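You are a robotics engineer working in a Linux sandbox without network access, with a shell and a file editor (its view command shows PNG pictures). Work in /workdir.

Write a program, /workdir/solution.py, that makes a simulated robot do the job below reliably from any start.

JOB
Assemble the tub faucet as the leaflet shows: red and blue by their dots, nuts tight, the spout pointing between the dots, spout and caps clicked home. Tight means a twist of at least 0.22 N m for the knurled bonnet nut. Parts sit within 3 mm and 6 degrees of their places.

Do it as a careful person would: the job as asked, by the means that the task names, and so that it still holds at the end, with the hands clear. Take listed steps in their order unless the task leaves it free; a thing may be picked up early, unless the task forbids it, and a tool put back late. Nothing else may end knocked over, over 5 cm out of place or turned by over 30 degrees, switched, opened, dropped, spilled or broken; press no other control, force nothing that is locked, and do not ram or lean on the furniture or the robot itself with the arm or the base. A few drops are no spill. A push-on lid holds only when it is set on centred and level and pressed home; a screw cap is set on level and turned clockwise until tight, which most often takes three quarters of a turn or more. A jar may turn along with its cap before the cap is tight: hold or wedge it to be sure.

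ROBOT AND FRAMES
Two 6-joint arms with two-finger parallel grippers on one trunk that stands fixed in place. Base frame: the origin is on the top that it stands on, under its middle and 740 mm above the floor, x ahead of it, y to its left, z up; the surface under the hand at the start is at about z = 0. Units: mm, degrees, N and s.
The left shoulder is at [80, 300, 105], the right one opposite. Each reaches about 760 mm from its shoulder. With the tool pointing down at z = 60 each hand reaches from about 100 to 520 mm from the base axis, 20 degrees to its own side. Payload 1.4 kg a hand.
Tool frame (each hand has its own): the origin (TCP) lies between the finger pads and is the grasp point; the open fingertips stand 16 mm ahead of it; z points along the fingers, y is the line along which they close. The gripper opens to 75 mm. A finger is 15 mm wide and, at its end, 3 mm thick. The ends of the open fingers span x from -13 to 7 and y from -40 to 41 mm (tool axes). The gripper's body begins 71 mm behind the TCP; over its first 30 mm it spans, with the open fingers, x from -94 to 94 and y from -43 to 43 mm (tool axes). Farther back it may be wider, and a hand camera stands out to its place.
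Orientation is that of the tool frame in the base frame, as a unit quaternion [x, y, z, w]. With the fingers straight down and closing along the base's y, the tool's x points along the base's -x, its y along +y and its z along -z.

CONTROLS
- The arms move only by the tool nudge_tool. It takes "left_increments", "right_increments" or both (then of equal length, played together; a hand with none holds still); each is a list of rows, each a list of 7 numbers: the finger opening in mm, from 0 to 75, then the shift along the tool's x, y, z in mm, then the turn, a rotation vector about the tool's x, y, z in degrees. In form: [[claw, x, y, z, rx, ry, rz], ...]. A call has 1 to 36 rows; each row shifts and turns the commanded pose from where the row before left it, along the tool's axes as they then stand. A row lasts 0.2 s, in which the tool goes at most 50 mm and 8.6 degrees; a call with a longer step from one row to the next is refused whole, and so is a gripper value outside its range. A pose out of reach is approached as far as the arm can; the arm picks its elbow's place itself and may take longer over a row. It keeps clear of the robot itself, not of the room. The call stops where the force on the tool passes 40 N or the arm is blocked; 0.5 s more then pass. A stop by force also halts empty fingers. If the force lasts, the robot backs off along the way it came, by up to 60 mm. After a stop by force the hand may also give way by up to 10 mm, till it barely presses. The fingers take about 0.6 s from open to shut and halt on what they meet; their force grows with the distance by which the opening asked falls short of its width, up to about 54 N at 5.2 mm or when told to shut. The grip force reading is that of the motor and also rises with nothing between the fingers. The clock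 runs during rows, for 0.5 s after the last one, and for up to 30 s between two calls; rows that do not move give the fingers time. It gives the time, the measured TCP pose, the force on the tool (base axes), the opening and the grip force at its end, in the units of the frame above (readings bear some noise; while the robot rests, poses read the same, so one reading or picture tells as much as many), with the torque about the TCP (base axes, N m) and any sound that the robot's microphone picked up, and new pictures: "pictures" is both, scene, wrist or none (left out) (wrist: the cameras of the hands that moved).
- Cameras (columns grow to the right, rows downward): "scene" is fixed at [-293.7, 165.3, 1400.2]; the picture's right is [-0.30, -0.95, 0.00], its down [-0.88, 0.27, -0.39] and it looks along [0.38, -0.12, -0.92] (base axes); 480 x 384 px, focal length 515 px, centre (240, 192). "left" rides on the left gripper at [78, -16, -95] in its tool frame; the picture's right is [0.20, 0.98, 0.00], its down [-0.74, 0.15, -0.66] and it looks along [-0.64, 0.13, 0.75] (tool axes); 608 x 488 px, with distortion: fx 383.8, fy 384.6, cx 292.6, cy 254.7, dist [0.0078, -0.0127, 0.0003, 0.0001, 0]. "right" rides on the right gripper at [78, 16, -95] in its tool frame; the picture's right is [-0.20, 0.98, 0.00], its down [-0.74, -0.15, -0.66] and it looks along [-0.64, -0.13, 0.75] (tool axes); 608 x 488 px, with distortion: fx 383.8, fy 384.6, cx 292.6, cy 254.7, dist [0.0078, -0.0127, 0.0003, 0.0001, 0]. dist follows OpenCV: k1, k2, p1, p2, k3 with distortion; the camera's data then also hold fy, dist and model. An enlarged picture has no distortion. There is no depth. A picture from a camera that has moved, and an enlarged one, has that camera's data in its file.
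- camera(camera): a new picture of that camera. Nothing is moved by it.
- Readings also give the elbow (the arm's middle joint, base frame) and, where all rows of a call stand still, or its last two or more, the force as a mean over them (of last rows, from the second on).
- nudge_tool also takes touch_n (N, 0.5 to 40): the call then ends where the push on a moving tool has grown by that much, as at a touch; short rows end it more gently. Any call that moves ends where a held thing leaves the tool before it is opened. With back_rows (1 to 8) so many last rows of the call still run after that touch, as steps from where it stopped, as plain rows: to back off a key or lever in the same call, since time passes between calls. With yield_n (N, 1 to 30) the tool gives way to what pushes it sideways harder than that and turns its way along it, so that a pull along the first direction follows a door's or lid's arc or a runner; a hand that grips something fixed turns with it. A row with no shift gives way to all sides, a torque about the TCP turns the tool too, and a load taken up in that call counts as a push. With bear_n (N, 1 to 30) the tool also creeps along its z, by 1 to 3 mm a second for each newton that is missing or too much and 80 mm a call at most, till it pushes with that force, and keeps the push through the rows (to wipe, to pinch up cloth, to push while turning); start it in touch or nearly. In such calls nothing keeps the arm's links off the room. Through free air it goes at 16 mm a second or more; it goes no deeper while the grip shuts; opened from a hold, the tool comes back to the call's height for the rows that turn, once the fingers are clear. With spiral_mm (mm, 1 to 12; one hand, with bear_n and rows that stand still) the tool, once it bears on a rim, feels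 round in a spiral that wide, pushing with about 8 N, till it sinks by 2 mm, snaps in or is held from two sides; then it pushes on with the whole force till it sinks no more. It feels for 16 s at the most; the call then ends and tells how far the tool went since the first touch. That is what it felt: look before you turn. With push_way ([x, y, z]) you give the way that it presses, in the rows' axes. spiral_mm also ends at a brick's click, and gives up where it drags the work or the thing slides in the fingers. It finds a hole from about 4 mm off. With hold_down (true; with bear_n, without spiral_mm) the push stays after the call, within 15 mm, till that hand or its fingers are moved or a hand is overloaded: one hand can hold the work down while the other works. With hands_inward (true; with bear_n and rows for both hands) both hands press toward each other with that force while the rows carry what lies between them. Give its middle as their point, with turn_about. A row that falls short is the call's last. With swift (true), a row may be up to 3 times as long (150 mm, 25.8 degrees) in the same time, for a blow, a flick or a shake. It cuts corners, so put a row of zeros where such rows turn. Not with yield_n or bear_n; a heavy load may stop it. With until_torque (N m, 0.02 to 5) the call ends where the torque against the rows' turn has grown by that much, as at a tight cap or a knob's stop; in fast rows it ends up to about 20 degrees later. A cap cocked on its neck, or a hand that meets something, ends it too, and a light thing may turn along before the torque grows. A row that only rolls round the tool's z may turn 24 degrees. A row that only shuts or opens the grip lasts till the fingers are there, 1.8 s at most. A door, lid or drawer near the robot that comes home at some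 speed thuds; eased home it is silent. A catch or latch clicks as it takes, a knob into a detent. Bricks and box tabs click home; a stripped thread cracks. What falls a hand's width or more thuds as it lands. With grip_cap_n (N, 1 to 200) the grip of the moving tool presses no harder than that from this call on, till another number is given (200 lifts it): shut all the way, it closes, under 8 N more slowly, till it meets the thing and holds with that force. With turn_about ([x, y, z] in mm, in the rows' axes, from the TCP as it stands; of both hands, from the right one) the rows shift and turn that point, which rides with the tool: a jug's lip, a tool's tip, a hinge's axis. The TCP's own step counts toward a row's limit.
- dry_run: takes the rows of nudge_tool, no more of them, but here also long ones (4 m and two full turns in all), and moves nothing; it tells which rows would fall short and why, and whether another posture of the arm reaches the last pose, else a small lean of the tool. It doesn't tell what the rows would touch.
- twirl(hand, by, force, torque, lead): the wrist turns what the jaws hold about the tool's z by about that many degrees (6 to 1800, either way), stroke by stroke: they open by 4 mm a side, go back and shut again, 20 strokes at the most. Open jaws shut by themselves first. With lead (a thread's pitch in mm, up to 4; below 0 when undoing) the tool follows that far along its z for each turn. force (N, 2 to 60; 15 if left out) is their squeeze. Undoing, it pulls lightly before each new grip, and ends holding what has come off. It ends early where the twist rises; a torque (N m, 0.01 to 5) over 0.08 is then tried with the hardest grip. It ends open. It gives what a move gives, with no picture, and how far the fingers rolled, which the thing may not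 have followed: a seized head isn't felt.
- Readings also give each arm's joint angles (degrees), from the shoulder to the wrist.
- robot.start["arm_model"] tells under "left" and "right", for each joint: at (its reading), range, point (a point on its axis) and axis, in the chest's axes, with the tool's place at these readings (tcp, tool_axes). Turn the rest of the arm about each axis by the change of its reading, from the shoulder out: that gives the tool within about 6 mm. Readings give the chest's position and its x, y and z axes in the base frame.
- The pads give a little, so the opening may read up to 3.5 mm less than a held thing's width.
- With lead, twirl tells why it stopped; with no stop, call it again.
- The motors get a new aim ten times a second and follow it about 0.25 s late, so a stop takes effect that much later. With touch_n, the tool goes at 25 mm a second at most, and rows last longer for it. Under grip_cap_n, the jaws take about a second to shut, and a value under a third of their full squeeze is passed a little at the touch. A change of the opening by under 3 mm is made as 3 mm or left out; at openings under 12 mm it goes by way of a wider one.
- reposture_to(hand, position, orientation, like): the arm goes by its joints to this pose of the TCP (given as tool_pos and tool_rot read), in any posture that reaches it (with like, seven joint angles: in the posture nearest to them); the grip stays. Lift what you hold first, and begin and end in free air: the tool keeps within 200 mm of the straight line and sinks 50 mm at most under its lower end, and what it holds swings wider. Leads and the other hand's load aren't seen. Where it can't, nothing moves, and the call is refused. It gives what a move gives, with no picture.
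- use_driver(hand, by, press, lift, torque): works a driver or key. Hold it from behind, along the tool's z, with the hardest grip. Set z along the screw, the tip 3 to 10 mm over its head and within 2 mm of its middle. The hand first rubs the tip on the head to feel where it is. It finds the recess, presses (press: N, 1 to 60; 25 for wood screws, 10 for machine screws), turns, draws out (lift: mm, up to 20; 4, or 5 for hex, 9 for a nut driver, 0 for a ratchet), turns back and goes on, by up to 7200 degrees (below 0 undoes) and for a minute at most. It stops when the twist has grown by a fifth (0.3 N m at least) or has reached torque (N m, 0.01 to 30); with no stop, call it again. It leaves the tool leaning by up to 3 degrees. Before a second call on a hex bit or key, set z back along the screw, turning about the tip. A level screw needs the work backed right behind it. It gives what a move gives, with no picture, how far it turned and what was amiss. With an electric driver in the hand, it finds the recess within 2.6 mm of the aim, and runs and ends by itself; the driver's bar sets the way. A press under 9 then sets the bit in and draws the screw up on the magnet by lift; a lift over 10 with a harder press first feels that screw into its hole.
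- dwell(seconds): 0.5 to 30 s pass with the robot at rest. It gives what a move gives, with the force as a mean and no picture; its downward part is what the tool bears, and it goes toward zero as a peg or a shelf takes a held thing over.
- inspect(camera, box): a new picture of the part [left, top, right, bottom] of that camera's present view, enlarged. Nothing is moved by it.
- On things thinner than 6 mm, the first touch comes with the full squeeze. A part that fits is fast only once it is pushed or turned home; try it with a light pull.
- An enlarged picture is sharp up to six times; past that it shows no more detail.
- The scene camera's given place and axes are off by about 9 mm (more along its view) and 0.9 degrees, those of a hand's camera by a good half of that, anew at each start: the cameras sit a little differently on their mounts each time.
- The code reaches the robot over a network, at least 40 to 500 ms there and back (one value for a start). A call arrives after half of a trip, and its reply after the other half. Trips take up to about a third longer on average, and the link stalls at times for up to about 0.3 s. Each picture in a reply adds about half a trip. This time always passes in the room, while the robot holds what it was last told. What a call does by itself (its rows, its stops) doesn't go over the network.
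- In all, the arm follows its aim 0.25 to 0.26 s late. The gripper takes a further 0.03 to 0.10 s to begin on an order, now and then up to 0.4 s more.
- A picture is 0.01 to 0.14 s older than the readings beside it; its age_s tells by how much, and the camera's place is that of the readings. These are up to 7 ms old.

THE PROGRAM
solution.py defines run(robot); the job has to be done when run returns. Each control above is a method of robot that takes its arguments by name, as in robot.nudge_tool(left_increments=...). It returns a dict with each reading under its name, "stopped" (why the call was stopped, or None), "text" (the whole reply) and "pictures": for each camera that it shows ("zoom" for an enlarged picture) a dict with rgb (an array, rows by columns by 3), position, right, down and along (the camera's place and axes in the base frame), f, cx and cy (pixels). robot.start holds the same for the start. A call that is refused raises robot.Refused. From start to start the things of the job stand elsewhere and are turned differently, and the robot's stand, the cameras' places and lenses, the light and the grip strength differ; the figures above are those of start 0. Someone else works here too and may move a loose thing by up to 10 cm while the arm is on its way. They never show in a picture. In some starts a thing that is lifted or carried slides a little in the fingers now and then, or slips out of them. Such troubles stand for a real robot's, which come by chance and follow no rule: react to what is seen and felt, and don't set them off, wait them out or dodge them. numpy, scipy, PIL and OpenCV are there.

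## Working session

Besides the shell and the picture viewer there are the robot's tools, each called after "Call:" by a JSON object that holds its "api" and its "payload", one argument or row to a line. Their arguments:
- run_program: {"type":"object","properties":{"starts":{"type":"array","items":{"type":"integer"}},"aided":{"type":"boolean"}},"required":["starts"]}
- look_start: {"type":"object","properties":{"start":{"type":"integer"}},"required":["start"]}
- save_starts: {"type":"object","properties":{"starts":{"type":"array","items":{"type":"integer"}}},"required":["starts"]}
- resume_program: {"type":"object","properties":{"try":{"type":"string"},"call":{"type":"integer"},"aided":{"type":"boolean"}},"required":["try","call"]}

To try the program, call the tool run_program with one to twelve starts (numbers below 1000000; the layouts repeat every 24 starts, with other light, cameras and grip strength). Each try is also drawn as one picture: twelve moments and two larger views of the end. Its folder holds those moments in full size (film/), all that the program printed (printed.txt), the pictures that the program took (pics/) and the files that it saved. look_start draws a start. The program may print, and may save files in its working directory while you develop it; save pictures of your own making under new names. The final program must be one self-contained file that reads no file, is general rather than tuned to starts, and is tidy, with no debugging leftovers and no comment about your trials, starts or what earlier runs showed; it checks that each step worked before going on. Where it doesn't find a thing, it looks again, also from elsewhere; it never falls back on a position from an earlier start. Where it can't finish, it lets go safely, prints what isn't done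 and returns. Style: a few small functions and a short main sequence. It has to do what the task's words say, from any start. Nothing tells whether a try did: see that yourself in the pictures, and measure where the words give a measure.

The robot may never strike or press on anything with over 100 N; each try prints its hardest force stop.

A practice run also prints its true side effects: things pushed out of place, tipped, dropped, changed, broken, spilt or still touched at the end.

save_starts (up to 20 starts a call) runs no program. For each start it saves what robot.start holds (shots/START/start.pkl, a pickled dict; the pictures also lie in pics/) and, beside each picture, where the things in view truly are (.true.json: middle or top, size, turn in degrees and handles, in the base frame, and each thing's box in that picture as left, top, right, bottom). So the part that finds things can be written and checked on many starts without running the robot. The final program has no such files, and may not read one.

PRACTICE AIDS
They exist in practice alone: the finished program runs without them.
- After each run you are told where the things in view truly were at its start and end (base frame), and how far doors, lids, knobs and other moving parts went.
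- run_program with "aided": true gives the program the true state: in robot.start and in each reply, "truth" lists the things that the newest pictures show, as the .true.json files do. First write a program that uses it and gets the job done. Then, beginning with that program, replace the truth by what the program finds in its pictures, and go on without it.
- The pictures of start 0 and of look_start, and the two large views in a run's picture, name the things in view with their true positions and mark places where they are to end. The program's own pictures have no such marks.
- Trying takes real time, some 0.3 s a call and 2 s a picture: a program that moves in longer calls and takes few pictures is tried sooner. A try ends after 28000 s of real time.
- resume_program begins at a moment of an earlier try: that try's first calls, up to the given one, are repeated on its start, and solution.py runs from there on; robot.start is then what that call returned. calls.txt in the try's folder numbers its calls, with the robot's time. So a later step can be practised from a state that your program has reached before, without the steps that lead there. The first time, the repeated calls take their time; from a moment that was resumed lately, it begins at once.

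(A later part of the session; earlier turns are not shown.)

```bash
cd /workdir && cat src/00_head.py src/10_kin.py src/20_arm.py
```

```text
"""Assembles the tub faucet in the leaflet's order."""
import contextlib
import itertools

import cv2
import numpy as np
from numpy.linalg import inv, norm
from scipy import ndimage
from scipy.optimize import linear_sum_assignment
from scipy.sparse.csgraph import dijkstra
from scipy.spatial.transform import Rotation

cv2.setNumThreads(1)
# ---------------------------------------------------------------- kinematics
# Joint angles are in degrees and count the same way on both arms. A pose is a 4 x 4 matrix.

UP = np.array([0.0, 0.0, 1.0])
BASE = {"left": np.array([60.0, 300.0, 0.0]), "right": np.array([60.0, -300.0, 0.0])}
MIRROR = {"left": np.array([-1, 1, 1, 1, -1, -1]), "right": np.ones(6)}
LINKS = ((2, (20, 0, 105)), (1, (0, 0, 264)), (1, (-60, 0, 245)), (1, (0, 0, 74)), (0, (0, 0, 0)), (2, (44, 0, 166.3)))
LOWEST = np.array([-148.0, -88, 2, -88, -88, -118])
HIGHEST = np.array([148.0, 118, 175, 88, 88, 118])


def unit(v):
    return v / np.linalg.norm(v, axis=-1, keepdims=True)


def shift(v):
    v = np.asarray(v, float)
    pose = np.tile(np.eye(4), v.shape[:-1] + (1, 1))
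    pose[..., :3, 3] = v
    return pose


def spin(axis, degrees):
    angle = np.radians(degrees)
    pose = np.tile(np.eye(4), np.shape(angle) + (1, 1))
    i, j = (axis + 1) % 3, (axis + 2) % 3
    pose[..., i, i] = pose[..., j, j] = np.cos(angle)
    pose[..., j, i] = np.sin(angle)
    pose[..., i, j] = -np.sin(angle)
    return pose


def twist(step):
    """The pose of a shift (mm) and a rotation vector (degrees)."""
    pose = shift(step[:3])
    pose[:3, :3] = Rotation.from_rotvec(step[3:], degrees=True).as_matrix()
    return pose


def upright(pose):
    return shift(pose[:3, 3]) @ spin(2, np.degrees(np.arctan2(pose[1, 0], pose[0, 0])))


def step_between(a, b):
    step = inv(a) @ b
    return np.concatenate([step[..., :3, 3], Rotation.from_matrix(step[..., :3, :3]).as_rotvec(degrees=True)], -1)


def apply(pose, points):
    return np.asarray(points, float) @ np.swapaxes(pose[..., :3, :3], -1, -2) + (
        pose[:3, 3] if pose.ndim == 2 else pose[..., None, :3, 3])


def chain(hand, q):
    """The frames at the six joints and at the TCP."""
    frames = [shift(BASE[hand]) + np.zeros(np.shape(q)[:-1] + (4, 4))]
    for k, (axis, link) in enumerate(LINKS):
        frames.append(frames[-1] @ spin(axis, q[..., k]) @ shift(link))
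    return frames


def forward(hand, q):
    return chain(hand, q)[-1]


def jacobian(hand, q, point):
    """How a point on the hand shifts (mm) and the hand turns (radians) for each radian of each joint."""
    frames = chain(hand, q)
    axes = np.array([frame[:3, axis] for frame, (axis, _) in zip(frames, LINKS)])
    return np.vstack([np.cross(axes, point - np.array(frames)[:6, :3, 3]).T, axes.T])


def backward(hand, pose):
    """The joint angles that give a TCP pose; NaN well beyond the arm's length."""
    wrist = (pose @ shift(-np.array(LINKS[5][1])))[..., :3, 3] - BASE[hand]
    swing = np.degrees(np.arctan2(wrist[..., 1], wrist[..., 0]))
    turned = spin(2, -swing) @ pose
    slope = np.arctan2(turned[..., 0, 2], turned[..., 2, 2]) % (2 * np.pi)
    out = np.hypot(wrist[..., 0], wrist[..., 1]) - 20 - 74 * np.sin(slope)
    high = wrist[..., 2] - 105 - 74 * np.cos(slope)
    upper, fore = 264.0, np.hypot(60, 245)
    cosine = (out ** 2 + high ** 2 - upper ** 2 - fore ** 2) / (2 * upper * fore)
    bend = np.arccos(np.where(abs(cosine) < 1.08, np.clip(cosine, -1, 0.998), np.nan))
    shoulder = np.arctan2(out, high) - np.arctan2(fore * np.sin(bend), upper + fore * np.cos(bend))
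    elbow = bend + np.arctan2(60, 245)
    rest = [shoulder, elbow, slope - shoulder - elbow, -np.arcsin(np.clip(turned[..., 1, 2], -1, 1)),
            np.arctan2(turned[..., 1, 0], turned[..., 1, 1])]
    return np.stack([swing] + [np.degrees(a) for a in rest], -1)


def slack(q):
    """Degrees left to the nearest joint limit; the elbow keeps further off its stretched posture."""
    room = np.minimum(q - LOWEST - [0, 0, 20, 0, 0, 0], HIGHEST - q).min(-1)
    return np.nan_to_num(room, nan=-99.0)


def picture_pose(picture):
    pose = shift(picture["position"])
    pose[:3, :3] = Rotation.from_matrix(np.array([picture[k] for k in ("right", "down", "along")]).T).as_matrix()
    return pose
# ---------------------------------------------------------------- the arms

PLAY = np.array([0.165, 0.04, 0.03, 0.065, 0.07, 0.1])  # degrees by which a link trails its motor
FLEX = np.array([0.0, 0.05, 0.05, 0.3, 0.68, 0.45])  # degrees that a link gives for each N m
WEIGHTS = ((2, 14.4, (0, 0, -132)), (3, 9.6, (10, 0, -125)), (4, 8.5, (0, 0, -5)), (6, 8.8, (-39, 0, -76)))
FINGER = ((7, 0, 16), (7, 3, 16), (-3, 0, 16), (-3, 3, 16), (-45, 0, -30), (-45, 16, -30), (7, 0, -60), (7, 30, -55), (-45, 30, -55))
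FIST = np.array([(-8, 0, -15, 30), (-50, 0, -62, 48), (-44, 0, -115, 42), (30, 0, -120, 22), (82, 0, -105, 34)], float)
MIDDLE = {"left": np.array([340.0, 285, 100]), "right": np.array([340.0, -285, 100])}
WORKSPACE = np.array(list(itertools.product((-80.0, 80), (-120, 120), (-50, 50))))
SPOKES = unit(np.array([way for way in itertools.product((-1.0, 0, 1), repeat=3) if any(way)]))
PARKED = np.array([-32.0, -32, 92, 75, 0, 0])
PER_CALL = 36


class Trouble(Exception):
    """A step did not work out."""


class Short(Trouble):
    """The arm has left out part of a move, so as to keep clear of the robot itself."""


def gravity_torque(hand, q, weights=WEIGHTS):
    frames, torque = chain(hand, q), np.zeros(np.shape(q))
    for link, weight, place in weights:
        centre = (frames[link] @ shift(place))[..., :3, 3]
        for k in range(1, link):
            axis, lever = frames[k][..., :3, LINKS[k][0]], centre - frames[k][..., :3, 3]
            torque[..., k] -= weight / 1000 * (axis[..., 0] * lever[..., 1] - axis[..., 1] * lever[..., 0])
    return torque


class Arm:
    """One arm: its readings, its last aim, and how its hand and camera truly lie."""

    def __init__(self, robot, hand):
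        self.robot, self.hand, self.parked = robot, hand, PARKED * MIRROR[hand]
        self.opening, self.held, self.other, self.barred = 75.0, None, None, []
        self.note(robot.start)
        self.aim = self.q
        self.given_mount = inv(forward(hand, self.q)) @ picture_pose(robot.start["pictures"][hand])
        self.adjust(np.zeros(17))

    def note(self, reply):
        self.reply = reply
        place = np.array(reply[self.hand + "_tool_pos"], float)
        pose = shift(place)
        pose[:3, :3] = Rotation.from_quat(reply[self.hand + "_tool_rot"]).as_matrix()
        q = (np.delete(reply[self.hand + "_joint angles"], 2) - [0, 0, 0, 0, 90, 0]) * MIRROR[self.hand]
        now = forward(self.hand, q)
        miss = np.r_[place - now[:3, 3], Rotation.from_matrix(pose[:3, :3] @ now[:3, :3].T).as_rotvec()]
        trust = np.array([15.0, 15, 15, 1300, 1300, 1300])
        slopes = np.radians(jacobian(self.hand, q, place)) * trust[:, None]
        self.q = q + np.linalg.solve(slopes.T @ slopes + 30 ** 2 * np.eye(6), slopes.T @ (miss * trust))
        self.width, self.force = reply[self.hand + "_width"], norm(reply[self.hand + "_wrist_force"])
        self.torque = reply[self.hand + "_wrist_torque"][2]
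        if self.held and self.held.kind in CLICKING and ("snap" in reply["text"] or "click" in reply["text"]):
            self.held.clicked = True

    def adjust(self, values):
        """Takes offsets of five joints, of the camera's mount and of the footing.

        The readings are set up to be right on the whole, which gives most of the footing."""
        self.offsets = np.r_[0, values[:5]]
        self.mount = shift(values[5:8]) @ self.given_mount @ twist(np.r_[0, 0, 0, values[8:11]])
        q = backward(self.hand, shift(MIDDLE[self.hand] + WORKSPACE) @ spin(1, 180))
        true = forward(self.hand, q + self.offsets + FLEX * gravity_torque(self.hand, q))[:, :3, 3]
        turn = Rotation.align_vectors(WORKSPACE, true - true.mean(0))[0].as_rotvec(degrees=True)
        self.footing = shift(MIDDLE[self.hand]) @ twist(values[11:] + np.r_[0, 0, 0, turn]) @ shift(-true.mean(0))

    def bent(self, q):
        """The readings q of this moment, with the joints' play and the links' sag."""
        return q + FLEX * gravity_torque(self.hand, q) - PLAY * np.clip((self.aim - q) / 0.3, -1, 1)

    def pose_at(self, angles):
        return self.footing @ forward(self.hand, angles + self.offsets)

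    def tcp(self):
        return self.pose_at(self.bent(self.q))

    def joints_for(self, pose):
        """The readings at which the TCP truly has this pose (or these poses)."""
        q = backward(self.hand, inv(self.footing) @ pose) - self.offsets
        return q - FLEX * gravity_torque(self.hand, q)

    def holds_spout(self):
        return self.held is not None and self.held.kind == "spout"

    def body(self):
        """Balls along the arm from its foot to its wrist, as rows of a place and a radius."""
        joints = [frame[:3, 3] for frame in chain(self.hand, self.q)[:5]]
        return np.insert(np.vstack([np.linspace(a, b, 8)[1:] for a, b in zip(joints, joints[1:])]), 3, 36.0, 1)

    def fist(self):
        """Balls round the hand."""
        return np.c_[apply(self.tcp(), FIST[:, :3]), FIST[:, 3]]

    def rows(self, path):
        poses = forward(self.hand, np.array([self.aim] + list(path)))
        return [[float(self.opening)] + step.tolist() for step in step_between(poses[:-1], poses[1:])]

    def count(self, start, end, speed=1.0):
        """How many rows the way between two postures takes."""
        poses = forward(self.hand, np.linspace(start, end, 9))
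        steps = step_between(poses[:-1], poses[1:])
        longest = max(norm(steps[:, :3], axis=1).max() / 48, norm(steps[:, 3:], axis=1).max() / 8.3)
        return max(1, int(np.ceil(8 * longest / speed)))

    def through(self, postures, speed=1.0):
        path, start = [], self.aim
        for end in postures:
            path += list(np.linspace(start, end, self.count(start, end, speed) + 1)[1:])
            start = end
        return path

    def reaches(self, start, pose, margin):
        """Asks whether the arm gets from one pose to another, and a margin beyond, without meeting the robot itself."""
        first, last, *beyond = self.joints_for(np.array([start, pose, *shift(np.vstack([np.eye(3), -np.eye(3)]) * margin) @ pose]))
        ends = [self.aim, np.r_[first[0], -10, 80, 75, 0, first[5]], first, last]
        path = np.vstack([np.linspace(a, b, 8)[1:] for a, b in zip(ends, ends[1:])] + [q for q in beyond if slack(q) > -15])
        rows = self.rows(np.clip(path, LOWEST + 0.1, HIGHEST - 0.1))
        return "every row is in reach" in self.robot.dry_run(**{self.hand + "_increments": rows})["text"]

    def resync(self, q=None):
        """Gives the arm an absolute aim, so that later rows start from a known one."""
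        q = self.q if q is None else q
        pose = forward(self.hand, q)
        self.note(self.robot.reposture_to(hand=self.hand, position=pose[:3, 3].tolist(),
                                          orientation=Rotation.from_matrix(pose[:3, :3]).as_quat().tolist()))
        self.aim = q

    def view(self, picture):
        """A picture of this hand's camera, with the place where the camera truly was."""
        q = backward(self.hand, picture_pose(picture) @ inv(self.given_mount))
        return View(picture, self, self.bent(q))


def play(paths, **options):
    """Plays equally long joint paths of one or both arms; returns the last reply."""
    length = len(next(iter(paths.values())))
    for first in range(0, length, PER_CALL):
        parts = {arm: np.clip(path[first:first + PER_CALL], LOWEST + 0.1, HIGHEST - 0.1) for arm, path in paths.items()}
        rows = {arm.hand + "_increments": arm.rows(part) for arm, part in parts.items()}
        reply = next(iter(paths)).robot.nudge_tool(**rows, **(options if first + PER_CALL >= length else {}))
        for arm, part in parts.items():
            arm.note(reply)
            arm.aim = part[-1]
        if reply["stopped"] or "out of reach" in reply["text"]:
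            for arm in parts:
                arm.barred += [] if reply["stopped"] else [arm.aim]
                arm.resync()
            raise Trouble(f"a move was stopped ({reply['stopped']})") if reply["stopped"] else Short("a move fell short")
    return reply


class View:
    """A picture without distortion, and its camera."""

    def __init__(self, picture, arm, bent):
        self.arm, self.bent = arm, bent
        self.lens = np.array([[picture["f"], 0, picture["cx"] - 0.5],
                              [0, picture.get("fy", picture["f"]), picture["cy"] - 0.5], [0, 0, 1]])
        self.rgb = np.ascontiguousarray(picture["rgb"], np.uint8)
        if "dist" in picture:
            self.rgb = cv2.undistort(self.rgb, self.lens, np.array(picture["dist"], float))
        self.width, self.load = arm.width, arm.held and apply(arm.held.hold, arm.held.shape[:, :3])
        self.body = np.vstack([(0, 0, 25, 42), arm.body(), arm.other.body(), arm.other.fist()])
        self.place()

    def place(self):
        self.tcp = self.arm.pose_at(self.bent)
        self.pose = self.tcp @ self.arm.mount
        self.eye = self.pose[:3, 3]
        self.room = hand_mask(self)

    def project(self, points):
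        seen = (np.asarray(points, float) - self.eye) @ self.pose[:3, :3] @ self.lens.T
        return seen[..., :2] / np.maximum(seen[..., 2:], 1.0)

    def rays(self, pixels):
        return unit(np.insert(np.asarray(pixels, float), 2, 1.0, -1) @ inv(self.lens).T @ self.pose[:3, :3].T)

    def on_level(self, pixels, z):
        rays = self.rays(pixels)
        return self.eye + rays * (z - self.eye[2]) / np.minimum(rays[..., 2:], -1e-3)

    def sample(self, pixels):
        return cv2.remap(self.rgb, np.asarray(pixels, np.float32), None, cv2.INTER_LINEAR).astype(np.float32)

    def shows(self, pixels):
        """True for pixels in the picture that the hand itself does not hide."""
        column, row = np.moveaxis(np.clip(pixels, 0, np.array(self.room.shape[::-1]) - 1).astype(int), -1, 0)
        return self.room[row, column]


def hand_mask(view, margin=5, loaded=True):
    """True for the pixels that are not hidden by the robot, nor by what its hand holds."""
    mask = np.pad(np.ones(np.array(view.rgb.shape[:2]) - 2, np.uint8), 1)
    finger = np.array(FINGER) + [0, view.width / 2, 0]
    parts = [finger, finger * [1, -1, 1], list(itertools.product((-94, 7), (-50, 50), (-62, -80)))]
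    hulls = [apply(view.tcp, corners) for corners in parts + ([view.load] if loaded and view.load is not None else [])]
    hulls += [ball[:3] + ball[3] * SPOKES for ball in view.body if (ball[:3] - view.eye) @ view.pose[:3, 2] > ball[3] + 10]
    for points in hulls:
        cv2.fillConvexPoly(mask, cv2.convexHull(view.project(points).round().astype(np.int32)), 0)
    return cv2.erode(mask, np.ones((2 * margin + 1,) * 2, np.uint8)) > 0
```

```bash
cd /workdir && cat src/25_shapes.py src/30_survey.py
```

```text
# ---------------------------------------------------------------- shapes, and fitting them to pictures

FEET, DECK, RIM, POST_TOP, BOARD = 29.0, 46.0, 66.0, 86.0, 20.0  # heights: the plate's feet, its top, valve body, post, spout holder
VALVE, DOTS = 115.0, -42.0  # how far the valves lie to each side of the plate's middle, and their dots behind it
POST, PIN = (0.0, 12.0), (0.0, -69.7)  # on the plate, on the spout
ARCH_MIDDLE, ARCH_RADIUS, ARCH_END = (0.0, -68.7, 34.9), 69.4, 154.0
SPOUT_CENTRE = np.array([0.0, -48, 65])
SEAT = (0.0, 57.5, BOARD)  # the spout's place on its holder


def mesh(grid, crease=30.0):
    """The edges of a surface made of stacked loops, without the first and the last loop.

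    A row holds an edge's middle, its span, the normals on both sides, and whether it is convex and sharp."""
    after = np.roll(grid, -1, 1)
    normals = unit(np.cross(after[1:] - grid[:-1], grid[1:] - after[:-1]))
    centres = (grid[1:] + grid[:-1] + after[1:] + after[:-1]) / 4
    loops = (grid[1:-1], after[1:-1], normals[:-1], normals[1:], centres[1:])
    seams = (grid[1:-2], grid[2:-1], np.roll(normals, 1, 1)[1:-1], normals[1:-1], centres[1:-1])
    a, b, first, second, beyond = [np.concatenate(pair).reshape(-1, 3) for pair in zip(loops, seams)]
    convex = (first * (beyond - a)).sum(1) < 1e-6
    sharp = (first * second).sum(1) < np.cos(np.radians(crease))
    return np.c_[(a + b) / 2, b - a, first, second, convex, sharp]


def lathe(profile, at=(0, 0), sides=32, crease=30.0):
    """A turned body from its (radius, height) profile."""
    profile = np.array(profile, float)
    rows = [np.linspace(a, b, int(abs(b[1] - a[1]) / 3) + 2)[1:] for a, b in zip(profile[1:-2], profile[2:-1])]
    radius, height = np.vstack([profile[:2], *rows, profile[-1]]).T[..., None]
    angle = np.linspace(0, 2 * np.pi, sides, endpoint=False)
    return mesh(np.stack([at[0] + radius * np.cos(angle), at[1] + radius * np.sin(angle), height + 0 * angle], -1), crease)


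def slab(length, width, top):
    """The far edges of a board's top."""
    corners = np.array([[1, 1], [-1, 1], [-1, -1], [1, -1], [1, 1]]) * [length / 2, width / 2]
    loop = np.vstack([np.linspace(a, b, 20, endpoint=False) for a, b in zip(corners, corners[1:])])
    return mesh(np.array([np.insert(loop * size, 2, z, 1) for size, z in ((1, top - 5), (1, top), (0.5, top))]), 100.0)


def ribbon(bend):
    """Half the width and half the thickness of the spout's arch at this angle (radians) from its socket."""
    return 20.0 - 5.9 * np.exp(-2 * abs(bend)), 6.3 + 3.9 * np.exp(-1.7 * abs(bend))


def arch():
    bends = np.r_[np.linspace(2, ARCH_END, 40), ARCH_END]
    bend, around = np.meshgrid(np.radians(bends), np.linspace(0, 2 * np.pi, 32, endpoint=False), indexing="ij")
    boxy = (np.cos(around) ** 4 + np.sin(around) ** 4) ** -0.25 * np.r_[np.ones(40), 0.5][:, None]
    across, radius = ribbon(bend)[0] * boxy * np.cos(around), ARCH_RADIUS + ribbon(bend)[1] * boxy * np.sin(around)
    return mesh(np.stack([across, radius * np.cos(bend), radius * np.sin(bend)], -1) + ARCH_MIDDLE, 60.0)


def behind_arch(points, eye):
    """True for the spout's points that its arch hides from an eye."""
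    x, y, z = np.moveaxis(points[:, None] + unit(eye - points)[:, None] * np.arange(4, 130, 4)[:, None] - ARCH_MIDDLE, -1, 0)
    bend = np.arctan2(z, y)
    inside = (x / ribbon(bend)[0]) ** 4 + ((np.hypot(y, z) - ARCH_RADIUS) / ribbon(bend)[1]) ** 4 < 0.7
    return (inside & (bend > 0) & (bend < np.radians(ARCH_END))).any(1)


def valve(at):
    return lathe([(9, DECK), (15.6, DECK), (15.6, RIM - 1), (14.6, RIM), (12.5, RIM), (11.5, RIM - 1), (11.5, DECK)], at, 24)


def post(at):
    return lathe([(5, DECK), (10, DECK), (10, POST_TOP - 2.5), (7.5, POST_TOP), (1, POST_TOP)], at)


def ring(radius, at, z):
    return lathe([(radius, z - 1), (radius, z), (1, z)], at, 20)


def rim(radius, z, sides=(-1, -1)):
    """A level circle that shows from below or, with sides of both signs, from everywhere."""
    turns, normals = spin(2, np.arange(0, 360, 10.0)), np.outer(sides, UP).ravel()
    return np.c_[radius * turns[:, :3, 0] + z * UP, np.radians(10) * radius * turns[:, :3, 1], np.tile([*normals, 1, 1], (36, 1))]


SHAPES = {
    "cartridge": lathe([(1, 0), (11, 0), (11, 25), (4, 25), (4, 79.5), (2.8, 81), (1, 81)], sides=24),
    "nut": lathe([(9, 0), (19.7, 0), (19.7, 21), (18.6, 22), (5.2, 22), (5.2, 15)]),
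    "cover": lathe([(9, 0), (26, 0), (26, 2), (24.5, 6), (24.5, 36), (21.9, 39.7), (5, 41), (5, 35)], crease=28.0),
    "knob": lathe([(9, 0), (13.5, 0), (20, 6), (22.5, 15), (22.5, 22), (19, 30), (10.2, 36), (5, 36)], crease=100.0),
    "cap": lathe([(1, 0), (9, 0), (9, 11), (7, 13), (4, 13.8), (1, 14)], sides=24, crease=40.0),
    "flange": lathe([(12, 0), (27, 0), (27, 7.6), (23, 11), (10.9, 11), (10.9, 5)], crease=45.0),
    "button": lathe([(1, 0), (8.5, 0), (8.5, 14), (6.5, 16), (4, 16.8), (1, 17)], sides=24, crease=40.0),
    "spout": np.vstack([lathe([(9, 0), (20, 0), (20, 34.4), (18, 36.4), (9, 36.4)]), arch(),
                        lathe([(7.5, 108), (7.5, 110), (7.5, 111.6), (3, 111.6), (3, 119.6), (2, 120.6), (1, 120.6)], PIN, 48)]),
    "holder": np.vstack([slab(190, 175, BOARD)] + [ring(12, (x, 7.5), BOARD) for x in (-70, 70)]),
    "plate": np.vstack([slab(360, 110, DECK), post(POST)]
                       + [part for x in (-VALVE, VALVE) for part in (valve((x, 0)), ring(7.5, (x, DOTS), DECK))]),
}
DETAILS = {"nut": [rim(16.5, 0)], "cover": [rim(22, 0)], "cap": [rim(4.3, 0.8), rim(5.2, 0)], "button": [rim(3.3, 0.8)],
           "holder": [SHAPES["spout"] + np.r_[SEAT, np.zeros(11)]]}
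SHAPES = {kind: np.vstack([shape, *DETAILS.get(kind, [])]) for kind, shape in SHAPES.items()}
IN_KNOB = [rim(13.3, 0, (1, -1)), rim(10, 36, (1, -1))] + 2 * [lathe([(4.6, -1), (4.6, 0), (4.6, 36), (4.6, 37)])]
TONES = np.array([[0.4, 0.5, 0.1], [2.0, -2.0, 0.0], [-0.7, -0.7, 1.4]], np.float32) / 6  # brightness and two hues


def outline(shape, pose, view):
    """The edges that a view shows of a shape: their middles, their pixels, normals there, and weights."""
    toward = apply(inv(pose), view.eye) - shape[:, :3]
    first, second = (toward * shape[:, 6:9]).sum(1) > 0, (toward * shape[:, 9:12]).sum(1) > 0
    shown = shape[((first != second) & (shape[:, 12] > 0)) | (first & second & (shape[:, 13] > 0))]
    if shape is SHAPES["spout"]:
        shown = shown[~behind_arch(shown[:, :3], apply(inv(pose), view.eye))]
    pixels, ends = [view.project(apply(pose, shown[:, :3] + k * shown[:, 3:6])) for k in (0, 0.1)]
    keep = view.shows(pixels) & (norm(ends - pixels, axis=1) > 0.03)
    along = (ends - pixels)[keep]
    return shown[keep, :3], pixels[keep], unit(along[:, ::-1] * [1, -1]), np.minimum(norm(along, axis=1) * 2.5, 1.0)


def edges_near(view, pixels, normals, reach):
    """How far along each normal the likeliest edge lies (pixels), and how clear it is (0 to 1)."""
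    steps = np.arange(-int(reach) - 3, int(reach) + 4)
    line = pixels[:, None] + normals[:, None] * steps[:, None]
    sideways = (normals[:, ::-1] * [1, -1])[:, None]
    colours = sum(view.sample(line + side * sideways) for side in (-1, 0, 1)) / 3
    tones = np.sqrt(colours + 10) @ TONES.T
    slope = norm(tones[:, 2:] - tones[:, :-2], axis=2)
    before, here, after = slope[:, :-2], slope[:, 1:-1], slope[:, 2:]
    clear = (here >= before) * (here > after) * here ** 2 / (here ** 2 + 0.15 ** 2)
    peak = np.arange(len(pixels)), (clear * here ** 0.25 * np.exp(-(steps[2:-2] / reach) ** 2)).argmax(1)
    between = (after - before)[peak] / np.maximum(2 * (2 * here - before - after)[peak], 1e-4)
    return steps[2:-2][peak[1]] + np.clip(between, -0.5, 0.5), clear[peak]


def fit(shape, pose, views, freedom, reaches=(6.0, 4.0, 2.5, 1.5, 1.0, 1.0), frame=None):
    """Shifts and turns a shape onto the edges in the views; returns its pose and how well each view agrees.

    freedom tells by how much (mm, degrees) it may be off along and about the axes of frame; reaches are in mm."""
    frame = pose if frame is None else frame
    tie, free = inv(frame) @ pose, np.flatnonzero(freedom)
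    stiff = np.diag(np.array(freedom, float)[free] ** -2.0)
    step, agreement = np.zeros(6), np.zeros((len(views), 2))
    for reach in reaches:
        pose = frame @ twist(step) @ tie
        nudged = np.array([frame @ twist(step + 0.1 * np.eye(6)[k]) @ tie for k in free])
        normal, pull = stiff.copy(), -stiff @ step[free]
        for k, view in enumerate(views):
            points, pixels, normals, weights = outline(shape, pose, view)
            if len(points) < 6:
                agreement[k] = 0
                continue
            span = max(1.5, reach * view.lens[0, 0] / norm(apply(pose, points.mean(0)) - view.eye))
            offsets, clear = edges_near(view, pixels, normals, span)
            slopes = ((view.project(apply(nudged, points)) - pixels) * normals).sum(-1) / 0.1
            agreeing = weights * clear / (1 + (1.5 * offsets / span) ** 2) ** 2
            agreement[k] = agreeing.sum(), weights.sum()
            trust = agreeing * min(1.0, 60 / weights.sum()) / (0.5 * span) ** 2
            normal += slopes * trust @ slopes.T
            pull += slopes * trust @ offsets
        step[free] += np.linalg.solve(normal, pull)
    return frame @ twist(step) @ tie, agreement


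def rating(agreement):
    return agreement[:, 0].sum() / (agreement[:, 1].sum() + 5)
# ---------------------------------------------------------------- survey and self-calibration

SURVEY = np.array([[20, -5, 80, 83, 0, 30], [48, -38, 102, 81, 7, 84], [14, -39, 113, 77, -38, 89],
                   [-4, -6, 97, 83, -47, 96], [0, 7, 70, 82, -37, 90], [-64, -37, 106, 81, -47, 103],
                   [25, -30, 105, 70, 10, -20], [46, -5, 105, 73, 67, -89], [17, -25, 96, 81, 43, -106],
                   [11, -20, 118, 80, 51, -103], [-22, -14, 95, 81, 44, -112]], float)


def keypoints(view):
    sift = cv2.SIFT_create(900, contrastThreshold=0.012, enable_precise_upscale=True)
    points, marks = sift.detectAndCompute(cv2.cvtColor(view.rgb, cv2.COLOR_RGB2GRAY), hand_mask(view, 25).astype(np.uint8))
    if len(points) < 2:
        return np.zeros((2, 3)), np.zeros((2, 128), np.float32)
    return view.rays([p.pt for p in points]) @ view.pose[:3, :3], np.sqrt(marks / marks.sum(1, keepdims=True))


def crossings(poses, first, second, rays_a, rays_b):
    """Where matched rays come closest, by what angle (degrees) they miss, and how unsure that place is."""
    a, b = np.einsum("nij,nj->ni", poses[first, :3, :3], rays_a), np.einsum("nij,nj->ni", poses[second, :3, :3], rays_b)
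    eye, line = poses[first, :3, 3], poses[second, :3, 3] - poses[first, :3, 3]
    across = np.cross(a, b)
    sine = np.maximum(norm(across, axis=1), 1e-3)
    far_a, far_b = [(np.cross(line, ray) * across).sum(1) / sine ** 2 for ray in (b, a)]
    points = eye + (a * far_a[:, None] + line + b * far_b[:, None]) / 2
    far = np.hypot(far_a, far_b) + 1e-6
    miss = np.degrees((line * across).sum(1) / sine / far)
    return points, np.where(np.minimum(far_a, far_b) > 60, miss, 20.0), np.radians(far / sine)


class Calibration:
    """Finds the arms' joint offsets, footings and camera mounts from spots seen in two pictures."""

    SPREAD = np.array([0.35, 0.6, 2.7, 1.5, 2.0, 6, 5, 7, 0.35, 0.3, 0.3, 0.7, 0.7, 0.7, 0.17, 0.17, 0.13])

    def __init__(self, arms):
        self.arms, self.views, self.marks, self.matches = arms, [], [], []
        self.guess = np.zeros(2 * len(self.SPREAD))

    def add(self, view):
        """Matches a view with the earlier ones. A match holds both views' numbers, both rays and a weight."""
        rays, marks = keypoints(view)
        for k, (old_rays, old_marks) in enumerate(self.marks):
            apart = np.sqrt(np.maximum(2 - 2 * marks @ old_marks.T, 0))
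            twin, two = apart.argmin(1), np.partition(apart, 1, axis=1)
            keep = np.flatnonzero((two[:, 0] < 0.72 * two[:, 1]) & (apart.argmin(0)[twin] == np.arange(len(twin))))
            keep = keep[np.argsort(two[keep, 0])[:50]] if len(keep) >= 6 else []
            self.matches += [(len(self.views), k, rays[n], old_rays[twin[n]], min(1.0, np.sqrt(20 / len(keep)))) for n in keep]
        self.views.append(view)
        self.marks.append((rays, marks))

    def cameras(self, guess):
        poses = np.zeros((len(self.views), 4, 4))
        for arm, values in zip(self.arms, np.split(guess, 2) * self.SPREAD):
            arm.adjust(values)
            mine = [k for k, view in enumerate(self.views) if view.arm is arm]
            poses[mine] = arm.pose_at(np.array([self.views[k].bent for k in mine])) @ arm.mount
        return poses

    def solve(self, scales):
        """Refines the guess, taking misses of up to about these angles as good; returns the good spots."""
        *rays, weights = [np.array(column) for column in zip(*self.matches)]

        def misfit(guess, levels):
            points, miss, unsure = crossings(self.cameras(guess), *rays)
            return np.r_[miss, np.nan_to_num((points[:, 2] - levels) / unsure)]

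        for scale in scales:
            points, miss, unsure = crossings(self.cameras(self.guess), *rays)
            good, levels = (abs(miss) < 2 * scale) & (unsure < 25), np.full(len(miss), np.nan)
            for height in (0.0, BOARD, DECK) if scale < 0.2 else ():
                levels[good & (abs(points[:, 2] - height) < 3)] = height
            now = misfit(self.guess, levels)
            slopes = np.array([misfit(self.guess + 1e-4 * step, levels) - now for step in np.eye(len(self.guess))]) / 1e-4
            start = self.guess.copy()
            for _ in range(6):
                trust = (np.tile(weights, 2) / (2 * scale) / (1 + ((now + (self.guess - start) @ slopes) / scale) ** 2 / 4)) ** 2
                self.guess = start - np.linalg.solve(slopes * trust @ slopes.T + np.eye(len(start)), slopes * trust @ now + start)
        points, miss, unsure = crossings(self.cameras(self.guess), *rays)
        for view in self.views:
            view.place()
        return points[(abs(miss) < 2 * scale) & (unsure < 25)]

    def begin(self, views):
        for view in views:
            self.add(view)
        return self.solve((3.0, 2.0, 1.0, 0.5, 0.25, 0.15, 0.1, 0.08))


def move_both(arms, postures, **options):
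    rows = max(arm.count(arm.aim, posture) for arm, posture in zip(arms, postures))
    return play({arm: list(np.linspace(arm.aim, posture, rows + 1)[1:]) + [posture] * 2
                 for arm, posture in zip(arms, postures)}, **options)


def survey(arms):
    """Raises both hands and looks over the whole table from above."""
    move_both(arms, [arm.q + [0, -15, 0, -4, 0, 0] for arm in arms])
    for arm in arms:
        arm.resync(arm.aim)
        arm.opening = 0.0
    views = []
    for posture in SURVEY:
        reply = move_both(arms, [posture * MIRROR[arm.hand] for arm in arms], pictures="wrist")
        views += [arm.view(reply["pictures"][arm.hand]) for arm in arms]
    return views
```

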